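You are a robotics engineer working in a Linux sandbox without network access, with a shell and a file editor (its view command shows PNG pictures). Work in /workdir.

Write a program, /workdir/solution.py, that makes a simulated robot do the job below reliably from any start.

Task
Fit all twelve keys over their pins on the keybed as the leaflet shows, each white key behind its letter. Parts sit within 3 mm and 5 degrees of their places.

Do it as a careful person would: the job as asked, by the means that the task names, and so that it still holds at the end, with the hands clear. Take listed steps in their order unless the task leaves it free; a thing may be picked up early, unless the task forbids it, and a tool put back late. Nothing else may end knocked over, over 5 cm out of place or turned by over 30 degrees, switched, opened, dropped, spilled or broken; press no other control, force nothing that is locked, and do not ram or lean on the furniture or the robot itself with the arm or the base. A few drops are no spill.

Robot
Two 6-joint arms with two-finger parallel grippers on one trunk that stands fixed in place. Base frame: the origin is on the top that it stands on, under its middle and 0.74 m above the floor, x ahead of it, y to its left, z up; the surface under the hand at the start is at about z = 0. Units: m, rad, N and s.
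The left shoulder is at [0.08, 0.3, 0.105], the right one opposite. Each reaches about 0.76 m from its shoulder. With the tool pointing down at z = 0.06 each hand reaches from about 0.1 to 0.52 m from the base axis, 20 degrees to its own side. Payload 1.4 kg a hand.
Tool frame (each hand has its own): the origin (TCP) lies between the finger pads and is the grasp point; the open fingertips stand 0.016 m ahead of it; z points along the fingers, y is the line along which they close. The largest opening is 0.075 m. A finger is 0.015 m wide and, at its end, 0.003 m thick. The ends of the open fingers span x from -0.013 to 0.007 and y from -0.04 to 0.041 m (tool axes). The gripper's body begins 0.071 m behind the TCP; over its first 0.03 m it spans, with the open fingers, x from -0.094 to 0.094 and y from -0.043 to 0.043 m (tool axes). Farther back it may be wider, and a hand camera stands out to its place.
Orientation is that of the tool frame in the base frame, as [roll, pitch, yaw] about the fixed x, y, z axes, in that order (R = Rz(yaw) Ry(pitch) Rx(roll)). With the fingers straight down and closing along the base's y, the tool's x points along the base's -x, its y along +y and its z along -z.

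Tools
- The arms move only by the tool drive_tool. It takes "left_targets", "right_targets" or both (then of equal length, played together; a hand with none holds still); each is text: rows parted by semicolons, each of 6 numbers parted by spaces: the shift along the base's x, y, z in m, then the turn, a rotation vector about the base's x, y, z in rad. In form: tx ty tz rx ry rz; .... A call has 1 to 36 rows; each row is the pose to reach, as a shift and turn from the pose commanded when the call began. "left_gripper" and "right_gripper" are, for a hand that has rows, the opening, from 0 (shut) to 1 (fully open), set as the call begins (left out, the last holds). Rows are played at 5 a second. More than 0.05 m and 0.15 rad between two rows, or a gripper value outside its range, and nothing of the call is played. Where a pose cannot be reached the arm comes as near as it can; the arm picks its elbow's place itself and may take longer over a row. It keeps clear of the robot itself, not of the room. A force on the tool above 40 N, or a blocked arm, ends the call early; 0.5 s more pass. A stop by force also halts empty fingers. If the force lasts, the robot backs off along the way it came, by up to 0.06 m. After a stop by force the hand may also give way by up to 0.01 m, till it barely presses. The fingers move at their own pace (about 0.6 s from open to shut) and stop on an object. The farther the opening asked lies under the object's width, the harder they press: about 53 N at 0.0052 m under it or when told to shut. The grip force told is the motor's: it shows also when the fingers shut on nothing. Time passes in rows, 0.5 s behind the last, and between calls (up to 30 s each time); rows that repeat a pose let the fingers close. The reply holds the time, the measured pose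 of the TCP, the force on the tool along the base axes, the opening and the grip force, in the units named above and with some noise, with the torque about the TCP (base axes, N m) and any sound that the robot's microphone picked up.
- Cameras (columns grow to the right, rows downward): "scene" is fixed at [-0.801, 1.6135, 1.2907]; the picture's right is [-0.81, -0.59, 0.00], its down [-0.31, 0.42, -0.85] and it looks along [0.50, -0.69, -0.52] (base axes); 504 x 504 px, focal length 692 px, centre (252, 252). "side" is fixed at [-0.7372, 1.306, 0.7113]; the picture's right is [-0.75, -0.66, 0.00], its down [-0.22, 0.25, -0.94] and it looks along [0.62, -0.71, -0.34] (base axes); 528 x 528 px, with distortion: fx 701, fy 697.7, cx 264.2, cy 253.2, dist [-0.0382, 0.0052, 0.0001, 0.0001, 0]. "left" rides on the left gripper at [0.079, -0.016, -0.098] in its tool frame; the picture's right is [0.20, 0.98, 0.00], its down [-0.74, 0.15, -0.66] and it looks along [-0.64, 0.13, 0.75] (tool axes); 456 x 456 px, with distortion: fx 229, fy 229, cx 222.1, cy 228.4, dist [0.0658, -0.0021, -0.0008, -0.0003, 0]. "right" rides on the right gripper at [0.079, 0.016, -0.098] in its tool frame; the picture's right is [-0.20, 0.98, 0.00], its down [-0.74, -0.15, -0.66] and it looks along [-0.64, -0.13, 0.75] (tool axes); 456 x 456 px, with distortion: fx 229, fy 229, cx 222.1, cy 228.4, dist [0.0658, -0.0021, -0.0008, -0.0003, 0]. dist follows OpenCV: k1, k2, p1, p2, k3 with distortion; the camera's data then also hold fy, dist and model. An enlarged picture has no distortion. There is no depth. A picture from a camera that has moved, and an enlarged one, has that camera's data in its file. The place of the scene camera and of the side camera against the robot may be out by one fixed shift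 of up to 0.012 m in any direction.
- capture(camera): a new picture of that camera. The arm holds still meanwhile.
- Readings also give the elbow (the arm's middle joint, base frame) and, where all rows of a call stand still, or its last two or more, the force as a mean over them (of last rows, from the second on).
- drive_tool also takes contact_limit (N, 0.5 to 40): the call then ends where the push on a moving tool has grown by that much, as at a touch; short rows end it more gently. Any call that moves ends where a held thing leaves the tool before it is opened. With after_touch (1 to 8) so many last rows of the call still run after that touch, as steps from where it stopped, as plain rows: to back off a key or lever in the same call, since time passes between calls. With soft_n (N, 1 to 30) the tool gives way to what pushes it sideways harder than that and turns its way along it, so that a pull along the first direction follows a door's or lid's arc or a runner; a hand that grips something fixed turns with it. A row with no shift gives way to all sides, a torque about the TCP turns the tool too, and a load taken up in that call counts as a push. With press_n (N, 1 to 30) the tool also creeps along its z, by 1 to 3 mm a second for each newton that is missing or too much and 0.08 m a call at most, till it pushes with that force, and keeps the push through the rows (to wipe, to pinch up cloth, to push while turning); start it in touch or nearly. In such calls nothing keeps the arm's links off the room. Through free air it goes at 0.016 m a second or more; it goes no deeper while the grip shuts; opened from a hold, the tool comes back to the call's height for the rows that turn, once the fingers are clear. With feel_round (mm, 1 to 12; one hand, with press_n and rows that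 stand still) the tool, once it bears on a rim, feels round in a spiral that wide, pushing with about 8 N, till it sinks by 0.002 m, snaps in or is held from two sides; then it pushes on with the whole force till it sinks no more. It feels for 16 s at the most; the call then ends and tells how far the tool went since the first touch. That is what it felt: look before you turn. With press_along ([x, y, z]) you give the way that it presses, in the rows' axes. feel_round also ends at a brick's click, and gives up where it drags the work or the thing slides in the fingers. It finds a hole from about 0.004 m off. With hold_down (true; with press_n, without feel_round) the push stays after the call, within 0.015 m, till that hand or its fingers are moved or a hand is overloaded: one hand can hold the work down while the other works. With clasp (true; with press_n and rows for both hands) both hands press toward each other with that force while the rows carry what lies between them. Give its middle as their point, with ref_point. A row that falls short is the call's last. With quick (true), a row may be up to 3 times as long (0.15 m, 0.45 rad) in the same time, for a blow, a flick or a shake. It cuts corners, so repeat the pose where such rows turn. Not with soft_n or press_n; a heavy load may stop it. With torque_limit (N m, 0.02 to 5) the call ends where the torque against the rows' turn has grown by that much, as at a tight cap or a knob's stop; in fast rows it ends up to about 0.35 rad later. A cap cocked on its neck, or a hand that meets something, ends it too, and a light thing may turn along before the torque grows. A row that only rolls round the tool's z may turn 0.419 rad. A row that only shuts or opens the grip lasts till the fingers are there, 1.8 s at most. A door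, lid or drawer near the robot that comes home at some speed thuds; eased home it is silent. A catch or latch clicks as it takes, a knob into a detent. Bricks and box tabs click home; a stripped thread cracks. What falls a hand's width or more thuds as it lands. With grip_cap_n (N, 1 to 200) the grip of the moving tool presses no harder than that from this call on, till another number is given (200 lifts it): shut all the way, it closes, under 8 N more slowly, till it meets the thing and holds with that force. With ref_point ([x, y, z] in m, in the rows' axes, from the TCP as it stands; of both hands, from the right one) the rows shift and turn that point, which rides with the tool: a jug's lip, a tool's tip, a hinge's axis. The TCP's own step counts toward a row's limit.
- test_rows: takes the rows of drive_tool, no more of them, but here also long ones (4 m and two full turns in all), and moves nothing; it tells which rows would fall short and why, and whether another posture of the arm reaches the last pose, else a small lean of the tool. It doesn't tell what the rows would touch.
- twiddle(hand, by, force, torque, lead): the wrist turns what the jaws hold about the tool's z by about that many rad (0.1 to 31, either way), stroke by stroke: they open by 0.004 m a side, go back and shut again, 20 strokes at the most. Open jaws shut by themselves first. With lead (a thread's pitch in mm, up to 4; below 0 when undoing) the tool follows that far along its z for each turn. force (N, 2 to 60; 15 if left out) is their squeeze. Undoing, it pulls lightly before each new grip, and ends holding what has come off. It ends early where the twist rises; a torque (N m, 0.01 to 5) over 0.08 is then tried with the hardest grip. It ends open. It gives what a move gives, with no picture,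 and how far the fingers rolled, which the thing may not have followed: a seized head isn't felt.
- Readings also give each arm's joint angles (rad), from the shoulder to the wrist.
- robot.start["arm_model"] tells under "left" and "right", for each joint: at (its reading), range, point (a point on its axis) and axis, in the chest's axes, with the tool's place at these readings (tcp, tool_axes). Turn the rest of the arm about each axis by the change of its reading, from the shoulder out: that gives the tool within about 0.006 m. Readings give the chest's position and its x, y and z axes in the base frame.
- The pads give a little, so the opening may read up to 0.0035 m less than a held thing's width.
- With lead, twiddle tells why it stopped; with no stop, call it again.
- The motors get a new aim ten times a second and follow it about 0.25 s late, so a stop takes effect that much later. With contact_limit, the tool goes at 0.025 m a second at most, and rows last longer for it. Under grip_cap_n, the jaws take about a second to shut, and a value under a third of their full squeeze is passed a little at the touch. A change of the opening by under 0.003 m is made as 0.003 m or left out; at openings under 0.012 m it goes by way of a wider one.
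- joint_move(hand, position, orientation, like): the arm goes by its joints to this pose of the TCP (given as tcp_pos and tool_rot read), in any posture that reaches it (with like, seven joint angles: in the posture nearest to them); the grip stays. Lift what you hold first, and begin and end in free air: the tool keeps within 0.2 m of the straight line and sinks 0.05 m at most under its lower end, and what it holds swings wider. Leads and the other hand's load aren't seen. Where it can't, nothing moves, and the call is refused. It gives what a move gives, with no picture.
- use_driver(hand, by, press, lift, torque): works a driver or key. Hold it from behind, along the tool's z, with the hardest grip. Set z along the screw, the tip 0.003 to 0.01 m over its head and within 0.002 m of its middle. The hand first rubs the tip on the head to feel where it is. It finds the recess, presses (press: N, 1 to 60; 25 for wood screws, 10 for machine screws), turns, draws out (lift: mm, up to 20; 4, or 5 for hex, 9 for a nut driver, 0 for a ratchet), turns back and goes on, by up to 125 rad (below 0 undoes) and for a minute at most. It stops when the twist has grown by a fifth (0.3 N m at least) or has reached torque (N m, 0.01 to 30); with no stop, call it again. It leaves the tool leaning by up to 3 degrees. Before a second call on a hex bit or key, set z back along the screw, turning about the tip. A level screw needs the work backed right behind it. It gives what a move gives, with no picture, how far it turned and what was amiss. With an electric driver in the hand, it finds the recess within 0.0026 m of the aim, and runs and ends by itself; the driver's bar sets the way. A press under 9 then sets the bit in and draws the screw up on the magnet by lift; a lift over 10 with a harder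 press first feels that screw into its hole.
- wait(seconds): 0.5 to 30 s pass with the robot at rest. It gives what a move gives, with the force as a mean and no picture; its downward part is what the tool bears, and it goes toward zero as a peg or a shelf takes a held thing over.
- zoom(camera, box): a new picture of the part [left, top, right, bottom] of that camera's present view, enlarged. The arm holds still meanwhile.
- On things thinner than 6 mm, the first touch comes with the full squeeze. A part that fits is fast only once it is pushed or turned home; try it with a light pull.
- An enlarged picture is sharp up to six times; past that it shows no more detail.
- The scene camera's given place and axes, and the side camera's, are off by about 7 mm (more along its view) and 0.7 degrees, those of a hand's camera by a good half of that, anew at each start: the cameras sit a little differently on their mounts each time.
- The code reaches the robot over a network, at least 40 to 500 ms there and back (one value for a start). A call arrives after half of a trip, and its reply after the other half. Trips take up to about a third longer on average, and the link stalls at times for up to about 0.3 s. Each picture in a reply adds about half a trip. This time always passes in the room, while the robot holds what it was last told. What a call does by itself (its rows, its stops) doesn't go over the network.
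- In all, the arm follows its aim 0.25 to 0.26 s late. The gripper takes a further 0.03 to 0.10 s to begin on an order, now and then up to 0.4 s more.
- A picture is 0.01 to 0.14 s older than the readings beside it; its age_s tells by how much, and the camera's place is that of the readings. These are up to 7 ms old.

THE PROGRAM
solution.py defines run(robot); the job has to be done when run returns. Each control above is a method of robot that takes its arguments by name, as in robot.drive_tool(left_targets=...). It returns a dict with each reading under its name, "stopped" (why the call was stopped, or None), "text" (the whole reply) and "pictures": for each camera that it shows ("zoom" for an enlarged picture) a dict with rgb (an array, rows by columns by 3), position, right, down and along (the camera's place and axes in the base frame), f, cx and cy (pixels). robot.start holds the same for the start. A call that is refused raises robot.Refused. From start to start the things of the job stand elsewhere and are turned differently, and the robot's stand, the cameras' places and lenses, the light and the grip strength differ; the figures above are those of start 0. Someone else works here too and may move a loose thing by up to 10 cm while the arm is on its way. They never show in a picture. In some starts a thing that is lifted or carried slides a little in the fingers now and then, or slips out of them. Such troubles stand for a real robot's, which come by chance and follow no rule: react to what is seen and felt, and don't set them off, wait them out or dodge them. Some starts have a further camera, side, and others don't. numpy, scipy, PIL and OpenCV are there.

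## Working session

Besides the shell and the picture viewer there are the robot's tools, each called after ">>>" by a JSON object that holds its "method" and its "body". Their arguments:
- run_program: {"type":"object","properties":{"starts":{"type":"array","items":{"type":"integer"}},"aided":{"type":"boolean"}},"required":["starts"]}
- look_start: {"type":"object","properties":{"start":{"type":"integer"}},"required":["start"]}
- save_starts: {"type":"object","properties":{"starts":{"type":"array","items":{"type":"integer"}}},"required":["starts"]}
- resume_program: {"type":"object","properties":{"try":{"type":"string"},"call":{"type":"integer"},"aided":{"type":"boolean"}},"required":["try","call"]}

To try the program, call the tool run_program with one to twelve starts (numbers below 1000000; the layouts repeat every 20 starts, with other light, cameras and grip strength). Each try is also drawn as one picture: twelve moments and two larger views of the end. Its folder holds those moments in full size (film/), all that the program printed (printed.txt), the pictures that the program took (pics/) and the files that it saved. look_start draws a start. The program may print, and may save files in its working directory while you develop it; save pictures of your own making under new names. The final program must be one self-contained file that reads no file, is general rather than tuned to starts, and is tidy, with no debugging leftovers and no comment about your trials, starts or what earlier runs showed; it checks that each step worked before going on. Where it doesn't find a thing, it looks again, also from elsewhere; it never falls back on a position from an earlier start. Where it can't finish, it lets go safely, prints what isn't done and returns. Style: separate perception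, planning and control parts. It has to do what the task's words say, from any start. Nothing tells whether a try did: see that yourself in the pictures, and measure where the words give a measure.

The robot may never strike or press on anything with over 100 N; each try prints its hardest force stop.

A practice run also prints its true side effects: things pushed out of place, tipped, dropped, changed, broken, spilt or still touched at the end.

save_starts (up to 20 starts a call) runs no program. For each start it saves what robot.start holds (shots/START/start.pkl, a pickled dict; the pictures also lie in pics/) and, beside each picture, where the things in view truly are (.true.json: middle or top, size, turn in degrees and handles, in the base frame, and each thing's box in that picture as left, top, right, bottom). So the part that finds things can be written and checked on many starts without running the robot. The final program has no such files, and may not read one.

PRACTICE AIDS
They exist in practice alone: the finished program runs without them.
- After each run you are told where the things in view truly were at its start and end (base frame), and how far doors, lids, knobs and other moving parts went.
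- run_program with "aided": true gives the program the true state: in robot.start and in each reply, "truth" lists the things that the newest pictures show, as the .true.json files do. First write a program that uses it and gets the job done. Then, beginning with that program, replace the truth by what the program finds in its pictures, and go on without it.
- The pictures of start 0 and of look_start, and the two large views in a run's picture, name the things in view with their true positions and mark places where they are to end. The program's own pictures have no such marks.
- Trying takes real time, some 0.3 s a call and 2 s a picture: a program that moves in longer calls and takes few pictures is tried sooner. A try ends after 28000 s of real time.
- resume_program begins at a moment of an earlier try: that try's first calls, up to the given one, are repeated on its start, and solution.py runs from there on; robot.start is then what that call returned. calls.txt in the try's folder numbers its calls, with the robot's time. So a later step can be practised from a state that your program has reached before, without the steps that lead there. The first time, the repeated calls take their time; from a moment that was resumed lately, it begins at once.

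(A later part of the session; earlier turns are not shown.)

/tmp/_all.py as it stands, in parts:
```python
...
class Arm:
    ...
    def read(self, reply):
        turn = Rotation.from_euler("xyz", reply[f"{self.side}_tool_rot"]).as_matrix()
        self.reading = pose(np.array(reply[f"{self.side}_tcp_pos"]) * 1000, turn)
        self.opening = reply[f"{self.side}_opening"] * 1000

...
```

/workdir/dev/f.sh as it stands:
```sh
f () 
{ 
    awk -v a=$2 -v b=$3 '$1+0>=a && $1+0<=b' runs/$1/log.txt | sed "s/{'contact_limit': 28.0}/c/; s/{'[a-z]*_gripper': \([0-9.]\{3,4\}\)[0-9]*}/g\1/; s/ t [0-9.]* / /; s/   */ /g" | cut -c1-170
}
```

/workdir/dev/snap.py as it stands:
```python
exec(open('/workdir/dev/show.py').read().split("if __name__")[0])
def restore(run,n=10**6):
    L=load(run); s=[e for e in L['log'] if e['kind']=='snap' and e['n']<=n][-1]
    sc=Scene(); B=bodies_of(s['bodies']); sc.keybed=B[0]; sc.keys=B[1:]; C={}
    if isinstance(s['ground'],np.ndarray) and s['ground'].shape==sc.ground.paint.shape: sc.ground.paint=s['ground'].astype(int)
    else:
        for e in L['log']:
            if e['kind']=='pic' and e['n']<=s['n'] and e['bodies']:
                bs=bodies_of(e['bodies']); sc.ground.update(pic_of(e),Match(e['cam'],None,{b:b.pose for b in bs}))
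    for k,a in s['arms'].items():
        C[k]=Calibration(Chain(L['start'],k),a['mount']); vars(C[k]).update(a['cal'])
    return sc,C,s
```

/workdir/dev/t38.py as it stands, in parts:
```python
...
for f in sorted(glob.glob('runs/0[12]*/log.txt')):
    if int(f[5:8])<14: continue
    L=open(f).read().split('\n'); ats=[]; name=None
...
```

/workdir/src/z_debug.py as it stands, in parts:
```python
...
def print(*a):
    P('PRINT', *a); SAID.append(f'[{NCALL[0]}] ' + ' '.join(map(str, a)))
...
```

>>> {"method": "run_program", "body": {"starts": [340,301,360,380,400,341,361,402,403,404,405,406]}}

```text
start 340: the program ran to its end; ended at 839 s after 446 calls; force stops 0; side effects: none; picture: runs/025_start340/film.png
truly, at the start (base frame, m): white piano key middle [0.385, 0.368, 0.022], turned -180.0 degrees; white piano key middle [0.33, -0.128, 0.022], turned 0.0 degrees; white piano key middle [0.22, 0.368, 0.022], turned -180.0 degrees; white piano key middle [0.44, -0.128, 0.022], turned 0.0 degrees; white piano key middle [0.495, 0.368, 0.022], turned -180.0 degrees; white piano key middle [0.33, 0.368, 0.022], turned -180.0 degrees; white piano key middle [0.275, -0.128, 0.022], turned 0.0 degrees; black piano key middle [0.275, 0.343, 0.028], turned -180.0 degrees; black piano key middle [0.44, 0.343, 0.028], turned -180.0 degrees; black piano key middle [0.22, -0.103, 0.028], turned 0.0 degrees; black piano key middle [0.385, -0.103, 0.028], turned 0.0 degrees; black piano key middle [0.495, -0.103, 0.028], turned 0.0 degrees; keybed frame middle [0.382, 0.12, 0.03], turned -90.0 degrees; keybed kit board middle [0.345, 0.12, 0.006], turned -90.0 degrees; keybed leaflet middle [0.636, 0.131, 0.133], turned -89.0 degrees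; address label middle [0.32, -0.61, 0.075], turned -90.0 degrees
truly, at the end (base frame, m): white piano key middle [0.388, 0.19, 0.044], turned -90.0 degrees; white piano key middle [0.388, 0.167, 0.044], turned -90.0 degrees; white piano key middle [0.388, 0.143, 0.044], turned -90.0 degrees; white piano key middle [0.387, 0.12, 0.044], turned -90.0 degrees; white piano key middle [0.387, 0.096, 0.044], turned -90.0 degrees; white piano key middle [0.387, 0.073, 0.044], turned -90.0 degrees; white piano key middle [0.387, 0.05, 0.044], turned -90.0 degrees; black piano key middle [0.412, 0.153, 0.05], turned -90.0 degrees; black piano key middle [0.412, 0.181, 0.05], turned -90.0 degrees; black piano key middle [0.412, 0.085, 0.05], turned -90.0 degrees; black piano key middle [0.412, 0.112, 0.05], turned -90.0 degrees; black piano key middle [0.412, 0.058, 0.05], turned -90.0 degrees; keybed frame middle [0.382, 0.12, 0.03], turned -90.0 degrees; keybed kit board middle [0.345, 0.12, 0.006], turned -90.0 degrees; address label middle [0.32, -0.61, 0.075], turned -90.0 degrees; label feeder middle [0.346, -0.61, 0.038], turned -90.0 degrees
2 messages [118] slid E (-0.2 0.2 -2.5 -0.2 -0.1 -0.5) [224] Key B: the key has slipped from the fingers. [446] All twelve keys are fitted.

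start 301: the program ran to its end; ended at 673 s after 395 calls; force stops 0; side effects: none; picture: runs/025_start301/film.png
truly, at the start (base frame, m): white piano key middle [0.385, 0.318, 0.022], turned -180.0 degrees; white piano key middle [0.33, -0.178, 0.022], turned 0.0 degrees; white piano key middle [0.22, 0.318, 0.022], turned -180.0 degrees; white piano key middle [0.44, -0.178, 0.022], turned 0.0 degrees; white piano key middle [0.495, 0.318, 0.022], turned -180.0 degrees; white piano key middle [0.33, 0.318, 0.022], turned -180.0 degrees; white piano key middle [0.275, -0.178, 0.022], turned 0.0 degrees; black piano key middle [0.275, 0.293, 0.028], turned -180.0 degrees; black piano key middle [0.44, 0.293, 0.028], turned -180.0 degrees; black piano key middle [0.22, -0.153, 0.028], turned 0.0 degrees; black piano key middle [0.385, -0.153, 0.028], turned 0.0 degrees; black piano key middle [0.495, -0.153, 0.028], turned 0.0 degrees; keybed frame middle [0.382, 0.07, 0.03], turned -90.0 degrees; keybed kit board middle [0.345, 0.07, 0.006], turned -90.0 degrees; keybed leaflet middle [0.63, 0.098, 0.133], turned -90.0 degrees; address label middle [0.32, -0.66, 0.075], turned -90.0 degrees
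truly, at the end (base frame, m): white piano key middle [0.388, 0.14, 0.044], turned -90.0 degrees; white piano key middle [0.388, 0.117, 0.044], turned -90.0 degrees; white piano key middle [0.387, 0.093, 0.044], turned -90.0 degrees; white piano key middle [0.388, 0.07, 0.044], turned -90.0 degrees; white piano key middle [0.387, 0.046, 0.044], turned -90.0 degrees; white piano key middle [0.388, 0.023, 0.044], turned -90.0 degrees; white piano key middle [0.387, -0.001, 0.044], turned -90.0 degrees; black piano key middle [0.412, 0.131, 0.05], turned -90.0 degrees; black piano key middle [0.412, 0.102, 0.05], turned -90.0 degrees; black piano key middle [0.412, 0.035, 0.05], turned -90.0 degrees; black piano key middle [0.412, 0.062, 0.05], turned -90.0 degrees; black piano key middle [0.412, 0.008, 0.05], turned -90.0 degrees; keybed frame middle [0.382, 0.07, 0.03], turned -90.0 degrees; keybed kit board middle [0.345, 0.07, 0.006], turned -90.0 degrees; blue patch lead middle [0.255, 0.689, 0.003]; address label middle [0.32, -0.66, 0.075], turned -90.0 degrees
0 messages [395] All twelve keys are fitted.

start 360: the program ran to its end; ended at 813 s after 446 calls; force stops 0; side effects: none; picture: runs/025_start360/film.png
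truly, at the start (base frame, m): white piano key middle [0.385, 0.368, 0.022], turned -180.0 degrees; white piano key middle [0.33, -0.128, 0.022], turned 0.0 degrees; white piano key middle [0.22, 0.368, 0.022], turned -180.0 degrees; white piano key middle [0.44, -0.128, 0.022], turned 0.0 degrees; white piano key middle [0.495, 0.368, 0.022], turned -180.0 degrees; white piano key middle [0.33, 0.368, 0.022], turned -180.0 degrees; white piano key middle [0.275, -0.128, 0.022], turned 0.0 degrees; black piano key middle [0.275, 0.343, 0.028], turned -180.0 degrees; black piano key middle [0.44, 0.343, 0.028], turned -180.0 degrees; black piano key middle [0.22, -0.103, 0.028], turned 0.0 degrees; black piano key middle [0.385, -0.103, 0.028], turned 0.0 degrees; black piano key middle [0.495, -0.103, 0.028], turned 0.0 degrees; keybed frame middle [0.382, 0.12, 0.03], turned -90.0 degrees; keybed kit board middle [0.345, 0.12, 0.006], turned -90.0 degrees; keybed leaflet middle [0.636, 0.131, 0.133], turned -89.0 degrees; address label middle [0.32, -0.61, 0.075], turned -90.0 degrees
truly, at the end (base frame, m): white piano key middle [0.388, 0.191, 0.044], turned -90.0 degrees; white piano key middle [0.388, 0.167, 0.044], turned -90.0 degrees; white piano key middle [0.388, 0.144, 0.044], turned -90.0 degrees; white piano key middle [0.388, 0.12, 0.044], turned -90.0 degrees; white piano key middle [0.387, 0.097, 0.044], turned -90.0 degrees; white piano key middle [0.387, 0.073, 0.044], turned -90.0 degrees; white piano key middle [0.387, 0.049, 0.044], turned -90.0 degrees; black piano key middle [0.412, 0.152, 0.05], turned -90.0 degrees; black piano key middle [0.412, 0.181, 0.05], turned -90.0 degrees; black piano key middle [0.412, 0.085, 0.05], turned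 -90.0 degrees; black piano key middle [0.412, 0.112, 0.05], turned -90.0 degrees; black piano key middle [0.412, 0.058, 0.05], turned -90.0 degrees; keybed frame middle [0.382, 0.12, 0.03], turned -90.0 degrees; keybed kit board middle [0.345, 0.12, 0.006], turned -90.0 degrees; address label middle [0.32, -0.61, 0.075], turned -90.0 degrees; label feeder middle [0.346, -0.61, 0.038], turned -90.0 degrees
2 messages [66] Key D: the key isn't where it was. [220] slid A (0.2 0.4 -2.9 0.2 -0.0 -1.3) [446] All twelve keys are fitted.

start 380: the program ran to its end; ended at 744 s after 438 calls; force stops 0; side effects: none; picture: runs/025_start380/film.png
truly, at the start (base frame, m): white piano key middle [0.385, 0.368, 0.022], turned -180.0 degrees; white piano key middle [0.33, -0.128, 0.022], turned 0.0 degrees; white piano key middle [0.22, 0.368, 0.022], turned -180.0 degrees; white piano key middle [0.44, -0.128, 0.022], turned 0.0 degrees; white piano key middle [0.495, 0.368, 0.022], turned -180.0 degrees; white piano key middle [0.33, 0.368, 0.022], turned -180.0 degrees; white piano key middle [0.275, -0.128, 0.022], turned 0.0 degrees; black piano key middle [0.275, 0.343, 0.028], turned -180.0 degrees; black piano key middle [0.44, 0.343, 0.028], turned -180.0 degrees; black piano key middle [0.22, -0.103, 0.028], turned 0.0 degrees; black piano key middle [0.385, -0.103, 0.028], turned 0.0 degrees; black piano key middle [0.495, -0.103, 0.028], turned 0.0 degrees; keybed frame middle [0.382, 0.12, 0.03], turned -90.0 degrees; keybed kit board middle [0.345, 0.12, 0.006], turned -90.0 degrees; keybed leaflet middle [0.636, 0.131, 0.133], turned -89.0 degrees; address label middle [0.32, -0.61, 0.075], turned -90.0 degrees
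truly, at the end (base frame, m): white piano key middle [0.387, 0.191, 0.044], turned -90.0 degrees; white piano key middle [0.388, 0.167, 0.044], turned -90.0 degrees; white piano key middle [0.388, 0.144, 0.044], turned -90.0 degrees; white piano key middle [0.387, 0.12, 0.044], turned -90.0 degrees; white piano key middle [0.388, 0.096, 0.044], turned -90.0 degrees; white piano key middle [0.388, 0.073, 0.044], turned -90.0 degrees; white piano key middle [0.387, 0.05, 0.044], turned -90.0 degrees; black piano key middle [0.412, 0.181, 0.05], turned -90.0 degrees; black piano key middle [0.412, 0.153, 0.05], turned -90.0 degrees; black piano key middle [0.412, 0.085, 0.05], turned -90.0 degrees; black piano key middle [0.412, 0.112, 0.05], turned -90.0 degrees; black piano key middle [0.412, 0.058, 0.05], turned -90.0 degrees; keybed frame middle [0.382, 0.12, 0.03], turned -90.0 degrees; keybed kit board middle [0.345, 0.12, 0.006], turned -90.0 degrees; address label middle [0.32, -0.61, 0.075], turned -90.0 degrees; label feeder middle [0.346, -0.61, 0.038], turned -90.0 degrees
0 messages [438] All twelve keys are fitted.

start 400: the program ran to its end; ended at 823 s after 455 calls; force stops 0; side effects: none; picture: runs/025_start400/film.png
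truly, at the start (base frame, m): white piano key middle [0.385, 0.368, 0.022], turned -180.0 degrees; white piano key middle [0.33, -0.128, 0.022], turned 0.0 degrees; white piano key middle [0.22, 0.368, 0.022], turned -180.0 degrees; white piano key middle [0.44, -0.128, 0.022], turned 0.0 degrees; white piano key middle [0.495, 0.368, 0.022], turned -180.0 degrees; white piano key middle [0.33, 0.368, 0.022], turned -180.0 degrees; white piano key middle [0.275, -0.128, 0.022], turned 0.0 degrees; black piano key middle [0.275, 0.343, 0.028], turned -180.0 degrees; black piano key middle [0.44, 0.343, 0.028], turned -180.0 degrees; black piano key middle [0.22, -0.103, 0.028], turned 0.0 degrees; black piano key middle [0.385, -0.103, 0.028], turned 0.0 degrees; black piano key middle [0.495, -0.103, 0.028], turned 0.0 degrees; keybed frame middle [0.382, 0.12, 0.03], turned -90.0 degrees; keybed kit board middle [0.345, 0.12, 0.006], turned -90.0 degrees; keybed leaflet middle [0.636, 0.131, 0.133], turned -89.0 degrees; label feeder middle [0.346, -0.61, 0.038], turned -90.0 degrees
truly, at the end (base frame, m): white piano key middle [0.388, 0.191, 0.044], turned -90.0 degrees; white piano key middle [0.388, 0.167, 0.044], turned -90.0 degrees; white piano key middle [0.388, 0.144, 0.044], turned -90.0 degrees; white piano key middle [0.388, 0.12, 0.044], turned -90.0 degrees; white piano key middle [0.387, 0.096, 0.044], turned -90.0 degrees; white piano key middle [0.387, 0.073, 0.044], turned -90.0 degrees; white piano key middle [0.387, 0.05, 0.044], turned -90.0 degrees; black piano key middle [0.412, 0.181, 0.05], turned -90.0 degrees; black piano key middle [0.412, 0.153, 0.05], turned -90.0 degrees; black piano key middle [0.412, 0.085, 0.05], turned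 -90.0 degrees; black piano key middle [0.412, 0.112, 0.05], turned -90.0 degrees; black piano key middle [0.412, 0.058, 0.05], turned -90.0 degrees; keybed frame middle [0.382, 0.12, 0.03], turned -90.0 degrees; keybed kit board middle [0.345, 0.12, 0.006], turned -90.0 degrees; address label middle [0.32, -0.61, 0.075], turned -90.0 degrees; label feeder middle [0.346, -0.61, 0.038], turned -90.0 degrees
3 messages [37] Key C: the key isn't where it was. [205] Key A: the key has slipped from the fingers. [216] Key A: the key has slipped from the fingers. [455] All twelve keys are fitted.

start 341: the program ran to its end; ended at 724 s after 386 calls; force stops 0; side effects: none; picture: runs/025_start341/film.png
truly, at the start (base frame, m): white piano key middle [0.385, 0.318, 0.022], turned -180.0 degrees; white piano key middle [0.33, -0.178, 0.022], turned 0.0 degrees; white piano key middle [0.22, 0.318, 0.022], turned -180.0 degrees; white piano key middle [0.44, -0.178, 0.022], turned 0.0 degrees; white piano key middle [0.495, 0.318, 0.022], turned -180.0 degrees; white piano key middle [0.33, 0.318, 0.022], turned -180.0 degrees; white piano key middle [0.275, -0.178, 0.022], turned 0.0 degrees; black piano key middle [0.275, 0.293, 0.028], turned -180.0 degrees; black piano key middle [0.44, 0.293, 0.028], turned -180.0 degrees; black piano key middle [0.22, -0.153, 0.028], turned 0.0 degrees; black piano key middle [0.385, -0.153, 0.028], turned 0.0 degrees; black piano key middle [0.495, -0.153, 0.028], turned 0.0 degrees; keybed frame middle [0.382, 0.07, 0.03], turned -90.0 degrees; keybed kit board middle [0.345, 0.07, 0.006], turned -90.0 degrees; keybed leaflet middle [0.63, 0.098, 0.133], turned -90.0 degrees; address label middle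 [0.32, -0.66, 0.075], turned -90.0 degrees
truly, at the end (base frame, m): white piano key middle [0.388, 0.14, 0.044], turned -90.0 degrees; white piano key middle [0.388, 0.117, 0.044], turned -90.0 degrees; white piano key middle [0.388, 0.093, 0.044], turned -90.0 degrees; white piano key middle [0.387, 0.07, 0.044], turned -90.0 degrees; white piano key middle [0.388, 0.047, 0.044], turned -90.0 degrees; white piano key middle [0.388, 0.023, 0.044], turned -90.0 degrees; white piano key middle [0.387, 0.0, 0.044], turned -90.0 degrees; black piano key middle [0.412, 0.131, 0.05], turned -90.0 degrees; black piano key middle [0.412, 0.102, 0.05], turned -90.0 degrees; black piano key middle [0.412, 0.035, 0.05], turned -90.0 degrees; black piano key middle [0.412, 0.062, 0.05], turned -90.0 degrees; black piano key middle [0.412, 0.008, 0.05], turned -90.0 degrees; keybed frame middle [0.382, 0.07, 0.03], turned -90.0 degrees; keybed kit board middle [0.345, 0.07, 0.006], turned -90.0 degrees; blue patch lead middle [0.255, 0.689, 0.003]; address label middle [0.32, -0.66, 0.075], turned -90.0 degrees
0 messages [386] All twelve keys are fitted.

start 361: the program ran to its end; ended at 719 s after 401 calls; force stops 0; side effects: none; picture: runs/025_start361/film.png
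truly, at the start (base frame, m): white piano key middle [0.385, 0.318, 0.022], turned -180.0 degrees; white piano key middle [0.33, -0.178, 0.022], turned 0.0 degrees; white piano key middle [0.22, 0.318, 0.022], turned -180.0 degrees; white piano key middle [0.44, -0.178, 0.022], turned 0.0 degrees; white piano key middle [0.495, 0.318, 0.022], turned -180.0 degrees; white piano key middle [0.33, 0.318, 0.022], turned -180.0 degrees; white piano key middle [0.275, -0.178, 0.022], turned 0.0 degrees; black piano key middle [0.275, 0.293, 0.028], turned -180.0 degrees; black piano key middle [0.44, 0.293, 0.028], turned -180.0 degrees; black piano key middle [0.22, -0.153, 0.028], turned 0.0 degrees; black piano key middle [0.385, -0.153, 0.028], turned 0.0 degrees; black piano key middle [0.495, -0.153, 0.028], turned 0.0 degrees; keybed frame middle [0.382, 0.07, 0.03], turned -90.0 degrees; keybed kit board middle [0.345, 0.07, 0.006], turned -90.0 degrees; keybed leaflet middle [0.63, 0.098, 0.133], turned -90.0 degrees; address label middle [0.32, -0.66, 0.075], turned -90.0 degrees
truly, at the end (base frame, m): white piano key middle [0.388, 0.141, 0.044], turned -90.0 degrees; white piano key middle [0.388, 0.117, 0.044], turned -90.0 degrees; white piano key middle [0.387, 0.094, 0.044], turned -90.0 degrees; white piano key middle [0.387, 0.07, 0.044], turned -90.0 degrees; white piano key middle [0.388, 0.047, 0.044], turned -90.0 degrees; white piano key middle [0.387, 0.023, 0.044], turned -90.0 degrees; white piano key middle [0.387, 0.0, 0.044], turned -90.0 degrees; black piano key middle [0.412, 0.131, 0.05], turned -90.0 degrees; black piano key middle [0.412, 0.103, 0.05], turned -90.0 degrees; black piano key middle [0.412, 0.035, 0.05], turned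 -90.0 degrees; black piano key middle [0.412, 0.062, 0.05], turned -90.0 degrees; black piano key middle [0.412, 0.008, 0.05], turned -90.0 degrees; keybed frame middle [0.382, 0.07, 0.03], turned -90.0 degrees; keybed kit board middle [0.345, 0.07, 0.006], turned -90.0 degrees; blue patch lead middle [0.255, 0.689, 0.003]; address label middle [0.32, -0.66, 0.075], turned -90.0 degrees
1 messages [161] slid G (-0.4 0.6 -1.3 -0.3 -0.3 -3.2) [401] All twelve keys are fitted.

start 402: the program ran to its end; ended at 859 s after 436 calls; force stops 0; side effects: none; picture: runs/025_start402/film.png
truly, at the start (base frame, m): white piano key middle [0.385, 0.318, 0.022], turned -180.0 degrees; white piano key middle [0.33, -0.178, 0.022], turned 0.0 degrees; white piano key middle [0.22, 0.318, 0.022], turned -180.0 degrees; white piano key middle [0.44, -0.178, 0.022], turned 0.0 degrees; white piano key middle [0.495, 0.318, 0.022], turned -180.0 degrees; white piano key middle [0.33, 0.318, 0.022], turned -180.0 degrees; white piano key middle [0.275, -0.178, 0.022], turned 0.0 degrees; black piano key middle [0.275, 0.293, 0.028], turned -180.0 degrees; black piano key middle [0.44, 0.293, 0.028], turned -180.0 degrees; black piano key middle [0.22, -0.153, 0.028], turned 0.0 degrees; black piano key middle [0.385, -0.153, 0.028], turned 0.0 degrees; black piano key middle [0.495, -0.153, 0.028], turned 0.0 degrees; keybed frame middle [0.382, 0.07, 0.03], turned -90.0 degrees; keybed kit board middle [0.345, 0.07, 0.006], turned -90.0 degrees; keybed leaflet middle [0.63, 0.07, 0.133], turned -90.0 degrees; address label middle [0.32, -0.66, 0.075], turned -90.0 degrees
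truly, at the end (base frame, m): white piano key middle [0.388, 0.141, 0.044], turned -90.0 degrees; white piano key middle [0.388, 0.117, 0.044], turned -90.0 degrees; white piano key middle [0.387, 0.094, 0.044], turned -90.0 degrees; white piano key middle [0.388, 0.07, 0.044], turned -90.0 degrees; white piano key middle [0.387, 0.047, 0.044], turned -90.0 degrees; white piano key middle [0.387, 0.023, 0.044], turned -90.0 degrees; white piano key middle [0.387, 0.0, 0.044], turned -90.0 degrees; black piano key middle [0.412, 0.131, 0.05], turned -90.0 degrees; black piano key middle [0.412, 0.103, 0.05], turned -90.0 degrees; black piano key middle [0.412, 0.035, 0.05], turned -90.0 degrees; black piano key middle [0.412, 0.062, 0.05], turned -90.0 degrees; black piano key middle [0.412, 0.008, 0.05], turned -90.0 degrees; keybed frame middle [0.382, 0.07, 0.03], turned -90.0 degrees; keybed kit board middle [0.345, 0.07, 0.006], turned -90.0 degrees; address label middle [0.32, -0.66, 0.075], turned -90.0 degrees; solid state drive middle [0.235, -0.381, -0.209], turned 0.0 degrees
0 messages [436] All twelve keys are fitted.

start 403: the program ran to its end; ended at 710 s after 420 calls; force stops 0; side effects: none; picture: runs/025_start403/film.png
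truly, at the start (base frame, m): white piano key middle [0.385, 0.318, 0.022], turned -180.0 degrees; white piano key middle [0.33, -0.178, 0.022], turned 0.0 degrees; white piano key middle [0.22, 0.318, 0.022], turned -180.0 degrees; white piano key middle [0.44, -0.178, 0.022], turned 0.0 degrees; white piano key middle [0.495, 0.318, 0.022], turned -180.0 degrees; white piano key middle [0.33, 0.318, 0.022], turned -180.0 degrees; white piano key middle [0.275, -0.178, 0.022], turned 0.0 degrees; black piano key middle [0.275, 0.293, 0.028], turned -180.0 degrees; black piano key middle [0.44, 0.293, 0.028], turned -180.0 degrees; black piano key middle [0.22, -0.153, 0.028], turned 0.0 degrees; black piano key middle [0.385, -0.153, 0.028], turned 0.0 degrees; black piano key middle [0.495, -0.153, 0.028], turned 0.0 degrees; keybed frame middle [0.382, 0.07, 0.03], turned -90.0 degrees; keybed kit board middle [0.345, 0.07, 0.006], turned -90.0 degrees; keybed leaflet middle [0.63, 0.07, 0.133], turned -90.0 degrees; address label middle [0.32, -0.66, 0.075], turned -90.0 degrees
truly, at the end (base frame, m): white piano key middle [0.388, 0.14, 0.044], turned -90.0 degrees; white piano key middle [0.387, 0.117, 0.044], turned -90.0 degrees; white piano key middle [0.388, 0.094, 0.044], turned -90.0 degrees; white piano key middle [0.388, 0.07, 0.044], turned -90.0 degrees; white piano key middle [0.388, 0.047, 0.044], turned -90.0 degrees; white piano key middle [0.388, 0.023, 0.044], turned -90.0 degrees; white piano key middle [0.387, 0.0, 0.044], turned -90.0 degrees; black piano key middle [0.412, 0.131, 0.05], turned -90.0 degrees; black piano key middle [0.412, 0.103, 0.05], turned -90.0 degrees; black piano key middle [0.412, 0.035, 0.05], turned -90.0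 degrees; black piano key middle [0.412, 0.062, 0.05], turned -90.0 degrees; black piano key middle [0.412, 0.008, 0.05], turned -90.0 degrees; keybed frame middle [0.382, 0.07, 0.03], turned -90.0 degrees; keybed kit board middle [0.345, 0.07, 0.006], turned -90.0 degrees; address label middle [0.32, -0.66, 0.075], turned -90.0 degrees; label feeder middle [0.346, -0.66, 0.038], turned -90.0 degrees
1 messages [229] Key B: the key isn't where it was. [420] All twelve keys are fitted.

start 404: the program ran to its end; ended at 853 s after 390 calls; force stops 0; side effects: none; picture: runs/025_start404/film.png
truly, at the start (base frame, m): white piano key middle [0.385, 0.318, 0.022], turned -180.0 degrees; white piano key middle [0.33, -0.178, 0.022], turned 0.0 degrees; white piano key middle [0.22, 0.318, 0.022], turned -180.0 degrees; white piano key middle [0.44, -0.178, 0.022], turned 0.0 degrees; white piano key middle [0.495, 0.318, 0.022], turned -180.0 degrees; white piano key middle [0.33, 0.318, 0.022], turned -180.0 degrees; white piano key middle [0.275, -0.178, 0.022], turned 0.0 degrees; black piano key middle [0.275, 0.293, 0.028], turned -180.0 degrees; black piano key middle [0.44, 0.293, 0.028], turned -180.0 degrees; black piano key middle [0.22, -0.153, 0.028], turned 0.0 degrees; black piano key middle [0.385, -0.153, 0.028], turned 0.0 degrees; black piano key middle [0.495, -0.153, 0.028], turned 0.0 degrees; keybed frame middle [0.382, 0.07, 0.03], turned -90.0 degrees; keybed kit board middle [0.345, 0.07, 0.006], turned -90.0 degrees; keybed leaflet middle [0.63, 0.07, 0.133], turned -90.0 degrees; address label middle [0.32, -0.66, 0.075], turned -90.0 degrees
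truly, at the end (base frame, m): white piano key middle [0.388, 0.141, 0.044], turned -90.0 degrees; white piano key middle [0.387, 0.117, 0.044], turned -90.0 degrees; white piano key middle [0.388, 0.094, 0.044], turned -90.0 degrees; white piano key middle [0.387, 0.07, 0.044], turned -90.0 degrees; white piano key middle [0.387, 0.046, 0.044], turned -90.0 degrees; white piano key middle [0.388, 0.023, 0.044], turned -90.0 degrees; white piano key middle [0.387, -0.001, 0.044], turned -90.0 degrees; black piano key middle [0.412, 0.131, 0.05], turned -90.0 degrees; black piano key middle [0.412, 0.103, 0.05], turned -90.0 degrees; black piano key middle [0.412, 0.035, 0.05], turned -90.0 degrees; black piano key middle [0.412, 0.062, 0.05], turned -90.0 degrees; black piano key middle [0.412, 0.008, 0.05], turned -90.0 degrees; keybed frame middle [0.382, 0.07, 0.03], turned -90.0 degrees; keybed kit board middle [0.345, 0.07, 0.006], turned -90.0 degrees; address label middle [0.32, -0.66, 0.075], turned -90.0 degrees; label feeder middle [0.346, -0.66, 0.038], turned -90.0 degrees
1 messages [71] slid D (-0.5 -0.3 -0.1 -0.5 -0.3 -4.8) [390] All twelve keys are fitted.

start 405: the program ran to its end; ended at 616 s after 362 calls; force stops 0; side effects: none; picture: runs/025_start405/film.png
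truly, at the start (base frame, m): white piano key middle [0.385, 0.318, 0.022], turned -180.0 degrees; white piano key middle [0.33, -0.178, 0.022], turned 0.0 degrees; white piano key middle [0.22, 0.318, 0.022], turned -180.0 degrees; white piano key middle [0.44, -0.178, 0.022], turned 0.0 degrees; white piano key middle [0.495, 0.318, 0.022], turned -180.0 degrees; white piano key middle [0.33, 0.318, 0.022], turned -180.0 degrees; white piano key middle [0.275, -0.178, 0.022], turned 0.0 degrees; black piano key middle [0.275, 0.293, 0.028], turned -180.0 degrees; black piano key middle [0.44, 0.293, 0.028], turned -180.0 degrees; black piano key middle [0.22, -0.153, 0.028], turned 0.0 degrees; black piano key middle [0.385, -0.153, 0.028], turned 0.0 degrees; black piano key middle [0.495, -0.153, 0.028], turned 0.0 degrees; keybed frame middle [0.382, 0.07, 0.03], turned -90.0 degrees; keybed kit board middle [0.345, 0.07, 0.006], turned -90.0 degrees; keybed leaflet middle [0.63, 0.07, 0.133], turned -90.0 degrees; address label middle [0.32, -0.66, 0.075], turned -90.0 degrees
truly, at the end (base frame, m): white piano key middle [0.388, 0.141, 0.044], turned -90.0 degrees; white piano key middle [0.388, 0.117, 0.044], turned -90.0 degrees; white piano key middle [0.387, 0.094, 0.044], turned -90.0 degrees; white piano key middle [0.387, 0.07, 0.044], turned -90.0 degrees; white piano key middle [0.387, 0.047, 0.044], turned -90.0 degrees; white piano key middle [0.388, 0.023, 0.044], turned -90.0 degrees; white piano key middle [0.387, 0.0, 0.044], turned -90.0 degrees; black piano key middle [0.412, 0.131, 0.05], turned -90.0 degrees; black piano key middle [0.412, 0.103, 0.05], turned -90.0 degrees; black piano key middle [0.412, 0.035, 0.05], turned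 -90.0 degrees; black piano key middle [0.412, 0.062, 0.05], turned -90.0 degrees; black piano key middle [0.412, 0.008, 0.05], turned -90.0 degrees; keybed frame middle [0.382, 0.07, 0.03], turned -90.0 degrees; keybed kit board middle [0.345, 0.07, 0.006], turned -90.0 degrees; address label middle [0.32, -0.66, 0.075], turned -90.0 degrees; label feeder middle [0.346, -0.66, 0.038], turned -90.0 degrees
0 messages [362] All twelve keys are fitted.

start 406: the program ran to its end; ended at 667 s after 370 calls; force stops 0; side effects: none; picture: runs/025_start406/film.png
truly, at the start (base frame, m): white piano key middle [0.385, 0.318, 0.022], turned -180.0 degrees; white piano key middle [0.33, -0.178, 0.022], turned 0.0 degrees; white piano key middle [0.22, 0.318, 0.022], turned -180.0 degrees; white piano key middle [0.44, -0.178, 0.022], turned 0.0 degrees; white piano key middle [0.495, 0.318, 0.022], turned -180.0 degrees; white piano key middle [0.33, 0.318, 0.022], turned -180.0 degrees; white piano key middle [0.275, -0.178, 0.022], turned 0.0 degrees; black piano key middle [0.275, 0.293, 0.028], turned -180.0 degrees; black piano key middle [0.44, 0.293, 0.028], turned -180.0 degrees; black piano key middle [0.22, -0.153, 0.028], turned 0.0 degrees; black piano key middle [0.385, -0.153, 0.028], turned 0.0 degrees; black piano key middle [0.495, -0.153, 0.028], turned 0.0 degrees; keybed frame middle [0.382, 0.07, 0.03], turned -90.0 degrees; keybed kit board middle [0.345, 0.07, 0.006], turned -90.0 degrees; keybed leaflet middle [0.63, 0.07, 0.133], turned -90.0 degrees; address label middle [0.32, -0.66, 0.075], turned -90.0 degrees
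truly, at the end (base frame, m): white piano key middle [0.387, 0.14, 0.044], turned -90.0 degrees; white piano key middle [0.387, 0.117, 0.044], turned -90.0 degrees; white piano key middle [0.387, 0.093, 0.044], turned -90.0 degrees; white piano key middle [0.388, 0.07, 0.044], turned -90.0 degrees; white piano key middle [0.387, 0.047, 0.044], turned -90.0 degrees; white piano key middle [0.387, 0.023, 0.044], turned -90.0 degrees; white piano key middle [0.387, 0.0, 0.044], turned -90.0 degrees; black piano key middle [0.412, 0.131, 0.05], turned -90.0 degrees; black piano key middle [0.412, 0.102, 0.05], turned -90.0 degrees; black piano key middle [0.412, 0.035, 0.05], turned -90.0 degrees; black piano key middle [0.412, 0.062, 0.05], turned -90.0 degrees; black piano key middle [0.412, 0.008, 0.05], turned -90.0 degrees; keybed frame middle [0.382, 0.07, 0.03], turned -90.0 degrees; keybed kit board middle [0.345, 0.07, 0.006], turned -90.0 degrees; address label middle [0.32, -0.66, 0.075], turned -90.0 degrees; label feeder middle [0.346, -0.66, 0.038], turned -90.0 degrees
1 messages [133] Key F: the key has slipped from the fingers. [370] All twelve keys are fitted.
```

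```bash
cd /workdir; export OMP_NUM_THREADS=1; python dev/t35.py $(ls runs | grep ^025_) | cut -c1-200; source dev/f.sh; f 025_start400 196 236 | cut -c1-190; echo; f 025_start340 218 240 | cut -c1-190; echo; f 025_start406 128 145 | cut -c1-190
```

```text
start301 Fmax 15 verify 0 press 0 gone 0 search 0 stopovers 3 stops 0
start340 Fmax 15 verify 0 press 0 gone 0 search 1 stopovers 5 stops 1
start341 Fmax 16 verify 1 press 0 gone 0 search 0 stopovers 3 stops 0
start360 Fmax 11 verify 0 press 0 gone 1 search 1 stopovers 6 stops 0
start361 Fmax 16 verify 1 press 0 gone 0 search 0 stopovers 3 stops 0
start380 Fmax 14 verify 0 press 0 gone 0 search 0 stopovers 5 stops 0
start400 Fmax 16 verify 0 press 0 gone 1 search 3 stopovers 5 stops 2
start402 Fmax 16 verify 3 press 0 gone 0 search 0 stopovers 2 stops 0
start403 Fmax 15 verify 1 press 0 gone 1 search 1 stopovers 2 stops 0
start404 Fmax 14 verify 0 press 0 gone 0 search 0 stopovers 2 stops 0
start405 Fmax 15 verify 1 press 0 gone 0 search 0 stopovers 1 stops 0
start406 Fmax 15 verify 0 press 0 gone 0 search 1 stopovers 1 stops 1
least best ease {'C': np.float64(0.65), 'D': np.float64(0.61), 'E': np.float64(0.58), 'F': np.float64(0.55), 'G': np.float64(0.53), 'A': np.float64(0.48), 'B': np.float64(0.44), 'C sharp': np.float64(
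looks per approach [(1, 3), (2, 42), (3, 117), (4, 20), (5, 6)]
tries per insertion [(0, 2), (1, 139), (2, 3), (3, 2)]
looks per insertion [(0, 2), (3, 1), (4, 43), (5, 42), (6, 28), (7, 14), (8, 8), (9, 3), (11, 2), (12, 1), (19, 1), (25, 1)]
 196 look l 1.2s (0.3 1.2 0.4 -0.3 0.2 -0.2) A:215/0.99 
 197 drive l 8 (0.2 -5.3 -33.6 0.2 -0.4 -0.3) c F (0 -0 1) op 32.4 
 198 look l 1.4s (0.2 0.6 -0.2 0.1 -0.1 -0.0) A:201/0.99 
 199 drive l 2 (0.6 -1.4 -1.1 -0.1 -0.0 -0.3) c F (3 2 0) op 32.4 
 200 look l 1.2s (0.2 0.6 -0.4 -0.1 -0.0 -0.0) A:199/0.99 
 201 drive l 4 (0.0 0.0 0.0 0.0 0.0 0.0) g0.0 F (0 1 0) op 11.3 
 202 drive l 7 (-0.3 -0.1 42.4 -0.0 0.1 -0.0) F (0 0 -0) op 11.3 
 203 look l 1.2s (0.4 0.9 0.3 0.1 -0.3 0.1) ke:35/0.95 *A:108/0.99 hand (-71.3 1.5 -17.9 0.1 8.0 0.1)
 203 INSERT left A
 204 drive l 2 (-0.2 0.1 0.7 0.0 0.1 -0.0) F (1 0 -2) op 11.3 
 205 drive l 31 (47.5 -305.2 12.2 3.3 2.7 89.7) F (0 -1 -0) op 0.0 stopped in row 8 (left hand): the held thing left the tool; the commanded pose is now the measured one 
 205 PRINT Key A: the key has slipped from the fingers.
 205 SEARCH A <itertools.product object at 0x7fc05d701840>
 205 GO_AND_SEE left (337 292) 0.0 60
 206 drive l 16 (-13.6 47.4 23.5 1.7 -0.3 66.0) g0.0 F (-1 -1 -0) op 0.0 
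 207 look l 2.9s (0.4 0.5 0.4 -0.5 0.2 -0.3) ke:362/0.99 bl:108/0.99 bl:67/0.99 D:65/0.97 C:96/0.97 +A:209/0.99 
 207 PLAN 0.2s left face 0 station 66 bite 10.0 pitch 8 play 20 
 207 PICK left A(326 309 10) 
 207 REACH_ROUND left A(326 309 10) 
 208 drive l 17 (3.4 -26.3 -52.2 -2.1 -4.3 -69.8) {'left_gripper': np.float64(0.42933333333333334)} F (-1 0 0) op 32.1 
 209 look l 1.9s (0.6 0.5 -0.6 0.3 -0.2 0.1) ke:81/0.97 A:216/0.99 
 210 drive l 8 (0.4 -5.8 -32.2 -0.3 0.3 -0.4) c F (0 1 1) op 32.1 
 211 look l 1.7s (0.7 0.7 -0.0 0.1 0.0 0.0) ke:26/0.92 A:201/0.99 
 212 drive l 4 (0.0 0.0 0.0 0.0 0.0 0.0) g0.0 F (-0 0 0) op 11.3 
 213 drive l 7 (-0.2 0.1 45.7 -0.0 -0.0 0.0) F (-0 -0 -1) op 11.3 
 214 look l 2.3s (0.2 -0.1 -0.3 -0.0 -0.2 -0.1) ke:143/0.95 *A:110/0.99 hand (-71.2 1.6 -17.0 -0.1 8.1 -0.0)
 214 INSERT left A
 215 drive l 2 (-0.0 0.1 8.0 0.0 0.3 -0.1) F (-0 -1 -1) op 11.3 
 216 drive l 25 (48.4 -245.2 1.1 2.9 1.6 72.7) F (2 -1 -0) op 0.0 stopped in row 13 (left hand): the held thing left the tool; the commanded pose is now the measured one 
 216 PRINT Key A: the key has slipped from the fingers.
 216 SEARCH A <itertools.product object at 0x7fc05d72bc40>
 216 GO_AND_SEE left (357 182) 0.0 60
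 217 drive l 5 (12.9 57.4 23.8 -0.4 -0.9 11.8) g0.0 F (2 -1 1) op 0.0 
 218 look l 2.5s (1.0 0.3 0.7 0.0 0.2 -0.2) ke:871/0.97 E:98/0.96 bl:128/0.99 G:120/0.98 D:140/0.91 F:52/0.98 bl:22/0.96 C:126/0.95 
 218 GO_AND_SEE left (357 182) 0.0 -60
 219 drive l 8 (-46.1 -109.3 -0.2 0.4 0.2 0.4) g0.0 F (-6 3 -3) op 0.0 
 220 look l 14.3s (-0.9 -1.0 -1.3 0.3 -0.4 0.2) ke:839/0.95 E:54/0.68 bl:59/0.98 G:64/0.88 D:127/0.92 bl:77/0.98 bl:35/0.96 C:152/0.96 
 220 GO_AND_SEE left (357 182) 0.8 60
 221 drive l 11 (0.2 89.7 1.4 0.4 0.8 45.4) g0.0 F (6 -3 3) op 0.0 
 222 look l 18.2s (-0.2 0.0 0.2 -0.4 -0.1 -0.2) ke:766/0.99 E:108/0.99 bl:103/0.99 bl:26/0.96 G:113/0.98 D:140/0.99 F:61/0.98 C:148/0.99 +A:170/0.99 
 222 PLAN 0.1s left face 0 station 66 bite 10.0 pitch 8 play 20 
 222 PICK left A(374 268 10) 
 222 REACH_ROUND left A(374 268 10) 
 223 drive l 10 (46.9 42.7 -51.5 -0.3 -3.0 -35.1) {'left_gripper': np.float64(0.42933333333333334)} F (-0 -0 -0) op 32.1 
 224 look l 1.5s (1.3 -0.5 0.5 0.1 0.2 -0.0) ke:385/0.85 C:95/0.66 A:216/0.99 
 225 drive l 8 (4.4 -0.7 -33.8 -0.2 -0.2 -0.2) c F (0 -1 0) op 32.1 
 226 look l 1.4s (0.5 0.9 -0.3 -0.0 0.1 -0.1) ke:167/0.93 A:203/0.99 
 227 drive l 4 (0.0 0.0 0.0 0.0 0.0 0.0) g0.0 F (1 -1 1) op 11.3 
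 228 drive l 7 (0.3 0.1 45.7 -0.1 -0.1 0.0) F (-0 -0 -1) op 11.3 
 229 look l 1.5s (0.0 -0.5 -0.4 -0.1 -0.0 0.1) ke:508/0.90 *A:112/0.99 hand (-73.2 1.9 -17.3 0.0 8.1 -0.1)
 229 INSERT left A
 230 drive l 2 (-0.7 -0.1 3.0 0.1 0.4 -0.1) F (-1 0 -1) op 11.3 
 231 drive l 11 (9.2 -194.1 6.2 1.2 0.2 12.1) F (6 -2 2) op 11.3 
 232 look l 2.6s (1.3 -0.1 -1.6 0.4 0.0 0.3) ke:633/0.97 *A:87/0.98 hand (-73.3 2.0 -17.3 0.0 8.1 -0.2)
 232 at (2.8 1.4 30.6) (2.8 1.0 31.7)
 232 ALIGN left (301 73 22) 23.0 (304 75 52)
 233 drive l 4 (-2.0 -1.7 -6.5 -0.2 0.3 -0.0) c F (1 -1 1) op 11.3 
 234 look l 1.8s (0.6 -0.1 -0.1 0.0 0.0 0.0) ke:614/0.94 G:56/0.54 *A:86/0.98 hand (-73.2 2.0 -17.3 0.0 8.1 -0.2)
 234 at (0.4 0.3 23.4) (0.4 0.7 23.7)
 235 drive l 5 (-0.2 -0.2 -0.4 -0.1 0.1 -0.1) c F (0 0 0) op 11.3 
 236 look l 1.7s (0.5 0.1 -0.1 -0.0 -0.0 -0.0) ke:620/0.93 G:59/0.62 *A:86/0.98 hand (-73.2 2.0 -17.3 -0.0 8.1 -0.2)
 236 at (0.7 0.0 24.0) (0.7 0.4 24.4)

 218 drive l 15 (-55.1 253.4 58.2 -0.8 8.2 -1.3) F (0 -1 -1) op 19.5 
 218 PICK right B(273 -129 10) 
 218 REACH_ROUND right B(273 -129 10) 
 219 drive r 22 (-30.0 163.0 -69.8 19.1 -15.0 89.7) {'right_gripper': np.float64(0.42933333333333334)} F (1 -0 0) op 32.5 
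 220 look r 2.0s (-0.3 -1.8 2.6 0.2 0.4 -0.1) ke:96/0.95 B:219/0.99 
 221 drive r 9 (1.4 13.2 -33.4 -0.2 -0.2 -0.0) c F (-0 -1 1) op 32.5 
 222 look r 1.2s (-0.5 0.8 0.1 0.1 0.2 0.1) B:216/0.99 
 223 drive r 4 (0.0 0.0 0.0 0.0 0.0 0.0) g0.0 F (-1 -1 0) op 11.2 
 224 drive r 7 (1.4 1.4 42.1 0.0 -0.2 0.1) F (0 0 1) op 0.0 stopped in row 6 (right hand): the held thing left the tool; the commanded pose is now the measured one 
 224 PRINT Key B: the key has slipped from the fingers.
 224 SEARCH B <itertools.product object at 0x7f42be558ac0>
 224 GO_AND_SEE right (274 -128) 0.0 60
 225 drive r 17 (-56.3 44.1 44.1 -16.3 3.7 -51.8) g0.0 F (2 0 1) op 0.0 
 226 look r 2.2s (1.2 0.3 -0.4 0.1 0.3 -0.1) ke:102/0.92 bl:103/0.97 bl:87/0.69 bl:34/0.97 
 226 GO_AND_SEE right (274 -128) 0.0 -60
 227 drive r 8 (69.1 -89.8 1.0 1.1 0.7 -0.1) g0.0 F (-1 1 -1) op 0.0 
 228 look r 12.5s (0.1 0.8 1.6 0.4 0.4 0.1) ke:165/0.98 A:22/0.88 bl:108/0.99 bl:67/0.82 +B:206/0.99 
 228 PLAN 0.1s right face 0 station 66 bite 7.7 pitch 20 play 20 
 228 PICK right B(273 -129 10) 
 228 REACH_ROUND right B(273 -129 10) 
 229 drive r 13 (-12.6 30.4 -55.9 15.6 -5.4 51.9) {'right_gripper': np.float64(0.42933333333333334)} F (-0 -0 -0) op 31.9 
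 230 look r 1.4s (0.2 -1.6 -1.6 0.1 0.1 -0.2) ke:86/0.70 B:218/0.99 
 231 drive r 8 (-0.9 13.0 -27.7 -0.1 0.1 0.5) c F (-0 -1 1) op 31.9 
 232 look r 1.3s (-0.0 0.7 0.1 0.1 0.1 0.0) B:216/0.99 
 233 drive r 2 (0.7 0.6 -0.8 -0.3 0.1 0.0) c F (-1 -0 0) op 31.9 
 234 look r 1.4s (0.2 0.2 -0.2 0.1 0.2 -0.0) B:215/0.99 
 235 drive r 4 (0.0 0.0 0.0 0.0 0.0 0.0) g0.0 F (-0 0 1) op 11.2 
 236 drive r 7 (1.0 0.5 41.5 0.0 -0.2 0.0) F (1 -1 -1) op 11.2 
 237 look r 1.5s (0.8 -0.3 0.5 -0.3 0.2 -0.2) ke:90/0.97 *B:100/0.96 hand (-71.8 5.7 -4.9 -0.0 20.1 -0.3)
 237 INSERT right B
 238 drive r 2 (-0.1 0.2 2.0 -0.2 0.5 -0.0) F (-1 -2 -2) op 11.2 
 239 drive r 24 (96.4 186.0 11.9 -4.6 -4.2 -90.2) F (-1 -3 -0) op 11.2 
 240 look r 2.5s (0.9 2.7 -0.6 -0.1 -0.3 -0.1) ke:710/0.92 *B:75/0.98 hand (-71.9 5.7 -4.9 -0.1 20.1 -0.3)
 240 at (0.9 0.6 31.3) (0.9 1.5 31.4)
 240 ALIGN right (300 49 22) 23.0 (302 50 53)

 128 drive r 9 (1.2 13.0 -32.9 -0.3 0.1 0.2) c F (1 2 1) op 32.3 
 129 look r 1.8s (-0.3 -0.0 0.1 -0.2 -0.1 0.1) ke:100/0.96 F:211/0.99 
 130 drive r 2 (-0.6 -0.5 -1.3 -0.1 0.1 -0.1) c F (-1 -1 0) op 32.3 
 131 look r 1.7s (-0.4 -0.5 0.1 -0.1 -0.1 0.1) ke:101/0.95 F:210/0.99 
 132 drive r 4 (0.0 0.0 0.0 0.0 0.0 0.0) g0.0 F (-1 -1 1) op 11.2 
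 133 drive r 7 (0.2 0.0 42.1 0.1 -0.1 0.1) F (1 1 -1) op 0.0 stopped in row 7 (right hand): the held thing left the tool; the commanded pose is now the measured one 
 133 PRINT Key F: the key has slipped from the fingers.
 133 SEARCH F <itertools.product object at 0x7f3fa6f9c900>
 133 GO_AND_SEE right (450 -182) 0.0 60
 134 drive r 21 (-32.1 76.0 40.1 -5.7 11.3 -75.9) g0.0 F (-1 -1 -2) op 0.0 
 135 look r 6.6s (0.1 0.3 -1.2 0.5 0.1 0.0) ke:290/0.99 E:34/0.93 bl:89/0.99 bl:92/0.99 +F:213/0.99 
 135 PLAN 0.2s right face 0 station 66 bite 5.0 pitch 20 play 20 
 135 PICK right F(441 -182 10) 
 135 REACH_ROUND right F(441 -182 10) 
 136 drive r 21 (23.6 -87.0 -48.1 4.7 -12.1 74.9) {'right_gripper': np.float64(0.42933333333333334)} F (2 2 1) op 32.0 
 137 look r 2.2s (-0.5 0.1 0.2 -0.1 -0.4 0.1) ke:123/0.98 F:210/0.99 
 138 drive r 7 (-0.4 8.9 -27.2 0.2 0.3 0.2) c F (-0 -0 1) op 32.0 
 139 look r 2.0s (0.0 -0.6 0.0 -0.2 -0.2 -0.1) ke:101/0.95 F:213/0.99 
 140 drive r 2 (-1.3 2.6 -1.5 0.1 0.1 0.4) c F (1 -1 1) op 32.0 
 141 look r 1.2s (0.0 -0.8 -0.1 -0.1 0.0 0.0) ke:96/0.95 F:213/0.99 
 142 drive r 2 (-0.1 0.7 -0.5 -0.0 0.1 0.1) c F (-0 -0 2) op 32.0 
 143 look r 1.6s (-0.2 -0.8 -0.2 -0.0 -0.1 0.1) ke:94/0.95 F:213/0.99 
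 144 drive r 4 (0.0 0.0 0.0 0.0 0.0 0.0) g0.0 F (-0 -1 1) op 11.2 
 145 drive r 7 (0.1 0.3 42.3 -0.1 -0.1 -0.0) F (1 1 -0) op 11.2 
```

```bash
cd /workdir; sed -i 's/if int(f\[5:8\])<14/if int(f[5:8])<int(__import__("sys").argv[1])/' dev/t38.py; python dev/t38.py 25; cat dev/t35.py; python - <<'E'
import glob,re
for f in sorted(glob.glob('/workdir/runs/025_*/log.txt')):
    L=open(f).read().split('\n'); st=None
    for l in L:
        if 'INSERT' in l: st=l
        if ('RELEASE' in l) and st:
            n=int(l.split()[0])-int(st.split()[0])
            if n>22: print(f[14:-8],st,n)
            st=None
E
```

```text
148
white 88 fail 4 drift [  0.19   0.24 -11.75   0.19   0.27 -11.31] [0.49 0.43 2.43 0.49 0.46 2.61]
   x -2.2:1/2 -1.8:1/2 -1.2:1/13 -0.8:1/28 -0.2:0/25 0.2:0/16 0.8:0/2 1.2:0/0 1.8:0/0 2.2:0/0
   yfront -2.2:0/0 -1.8:0/0 -1.2:0/6 -0.8:1/33 -0.2:0/26 0.2:2/21 0.8:1/2 1.2:0/0 1.8:0/0 2.2:0/0
   yrear -2.2:0/0 -1.8:0/0 -1.2:0/8 -0.8:1/30 -0.2:1/29 0.2:1/18 0.8:1/3 1.2:0/0 1.8:0/0 2.2:0/0
  end x ok [-1.   -0.83 -0.8  -0.3   0.2   0.32  0.4 ] y [-1.   -0.92 -0.7  -0.2   0.4   0.55  0.8 ]
black 60 fail 0 drift [ 1.500e-01 -2.000e-02 -1.276e+01  1.500e-01  1.000e-02 -1.249e+01] [0.63 0.6  0.98 0.63 0.56 1.04]
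   x -2.2:0/0 -1.8:0/6 -1.2:0/9 -0.8:0/14 -0.2:0/15 0.2:0/14 0.8:0/2 1.2:0/0 1.8:0/0 2.2:0/0
   yfront -2.2:0/0 -1.8:0/0 -1.2:0/1 -0.8:0/11 -0.2:0/16 0.2:0/19 0.8:0/13 1.2:0/0 1.8:0/0 2.2:0/0
   yrear -2.2:0/0 -1.8:0/0 -1.2:0/1 -0.8:0/15 -0.2:0/9 0.2:0/25 0.8:0/10 1.2:0/0 1.8:0/0 2.2:0/0
  end x ok [-1.3  -1.3  -1.1  -0.35  0.1   0.38  0.5 ] y [-0.9  -0.72 -0.5  -0.05  0.4   0.54  0.6 ]
025_start402 right F [-1.   0.6 16.8 -1.   0.4 17.4] [-0.5 -0.5  7.6 -0.5 -0.4  8.9]
025_start402 right F [-1.6 -0.  13.7 -1.6 -0.3 13.5] [-1.9 -0.4 11.  -1.9 -0.6 11.9]
025_start403 right F [-1.4  0.4 15.9 -1.4  0.5 16. ] [-0.8  0.6  9.9 -0.8  1.  10.7]
025_start403 right F [-2.4 -0.9 12.9 -2.4 -0.7 12.6] [-1.6  0.5 11.2 -1.6  0.9 11.6]
# margins in logged runs: best ease at each seat, looks per approach, tries per insertion, forces
exec(open('/workdir/dev/snap.py').read())
import re
from collections import Counter
reach=Counter(); tries=Counter(); aligns=Counter(); low={}
for r in sys.argv[1:]:
    L=load(r); T=[e for e in L['log'] if e['kind']=='text']; row=[]
    for e in T:
        if e['text'].startswith('FILL'):
            seat=next(s for s in SEATS if s.name==e['text'][4:].strip()); sc,C,s=restore(r,e['n'])
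            p=Planner(sc,C,Body(seat.kind,np.eye(4),ON_BOARD),seat); low.setdefault(seat.name,[]).append(max(p.ease(x,x.goal) for x in p.insertions()))
    txt='\n'.join(e['text'] for e in T)
    for b in re.findall(r'REACH_ROUND.*?_gripper\': 0.0\}',txt,re.S): reach[b.count(' look ')]+=1
    for b in re.findall(r'INSERT.*?(?:RELEASE|PRINT Key)',txt,re.S): tries[b.count(' 23.0 (')]+=1; aligns[b.count(' look ')]+=1
    F=max(np.linalg.norm([float(v) for v in m.split()]) for m in re.findall(r' F \(([^)]*)\)',txt))
    print(r[4:],'Fmax %.0f'%F,'verify',txt.count('VERIFY'),'press',txt.count('PRESS'),'gone',txt.count('GONE'),'search',txt.count('SEARCH'),'stopovers',txt.count('stopover'),'stops',len(re.findall('stopped in',txt)),flush=True)
print('least best ease',{k:round(min(v),2) for k,v in low.items()})
print('looks per approach',sorted(reach.items())); print('tries per insertion',sorted(tries.items())); print('looks per insertion',sorted(aligns.items()))
025_start361  203 INSERT right B 26
025_start402  139 INSERT right F 51
025_start403  136 INSERT right F 38
```

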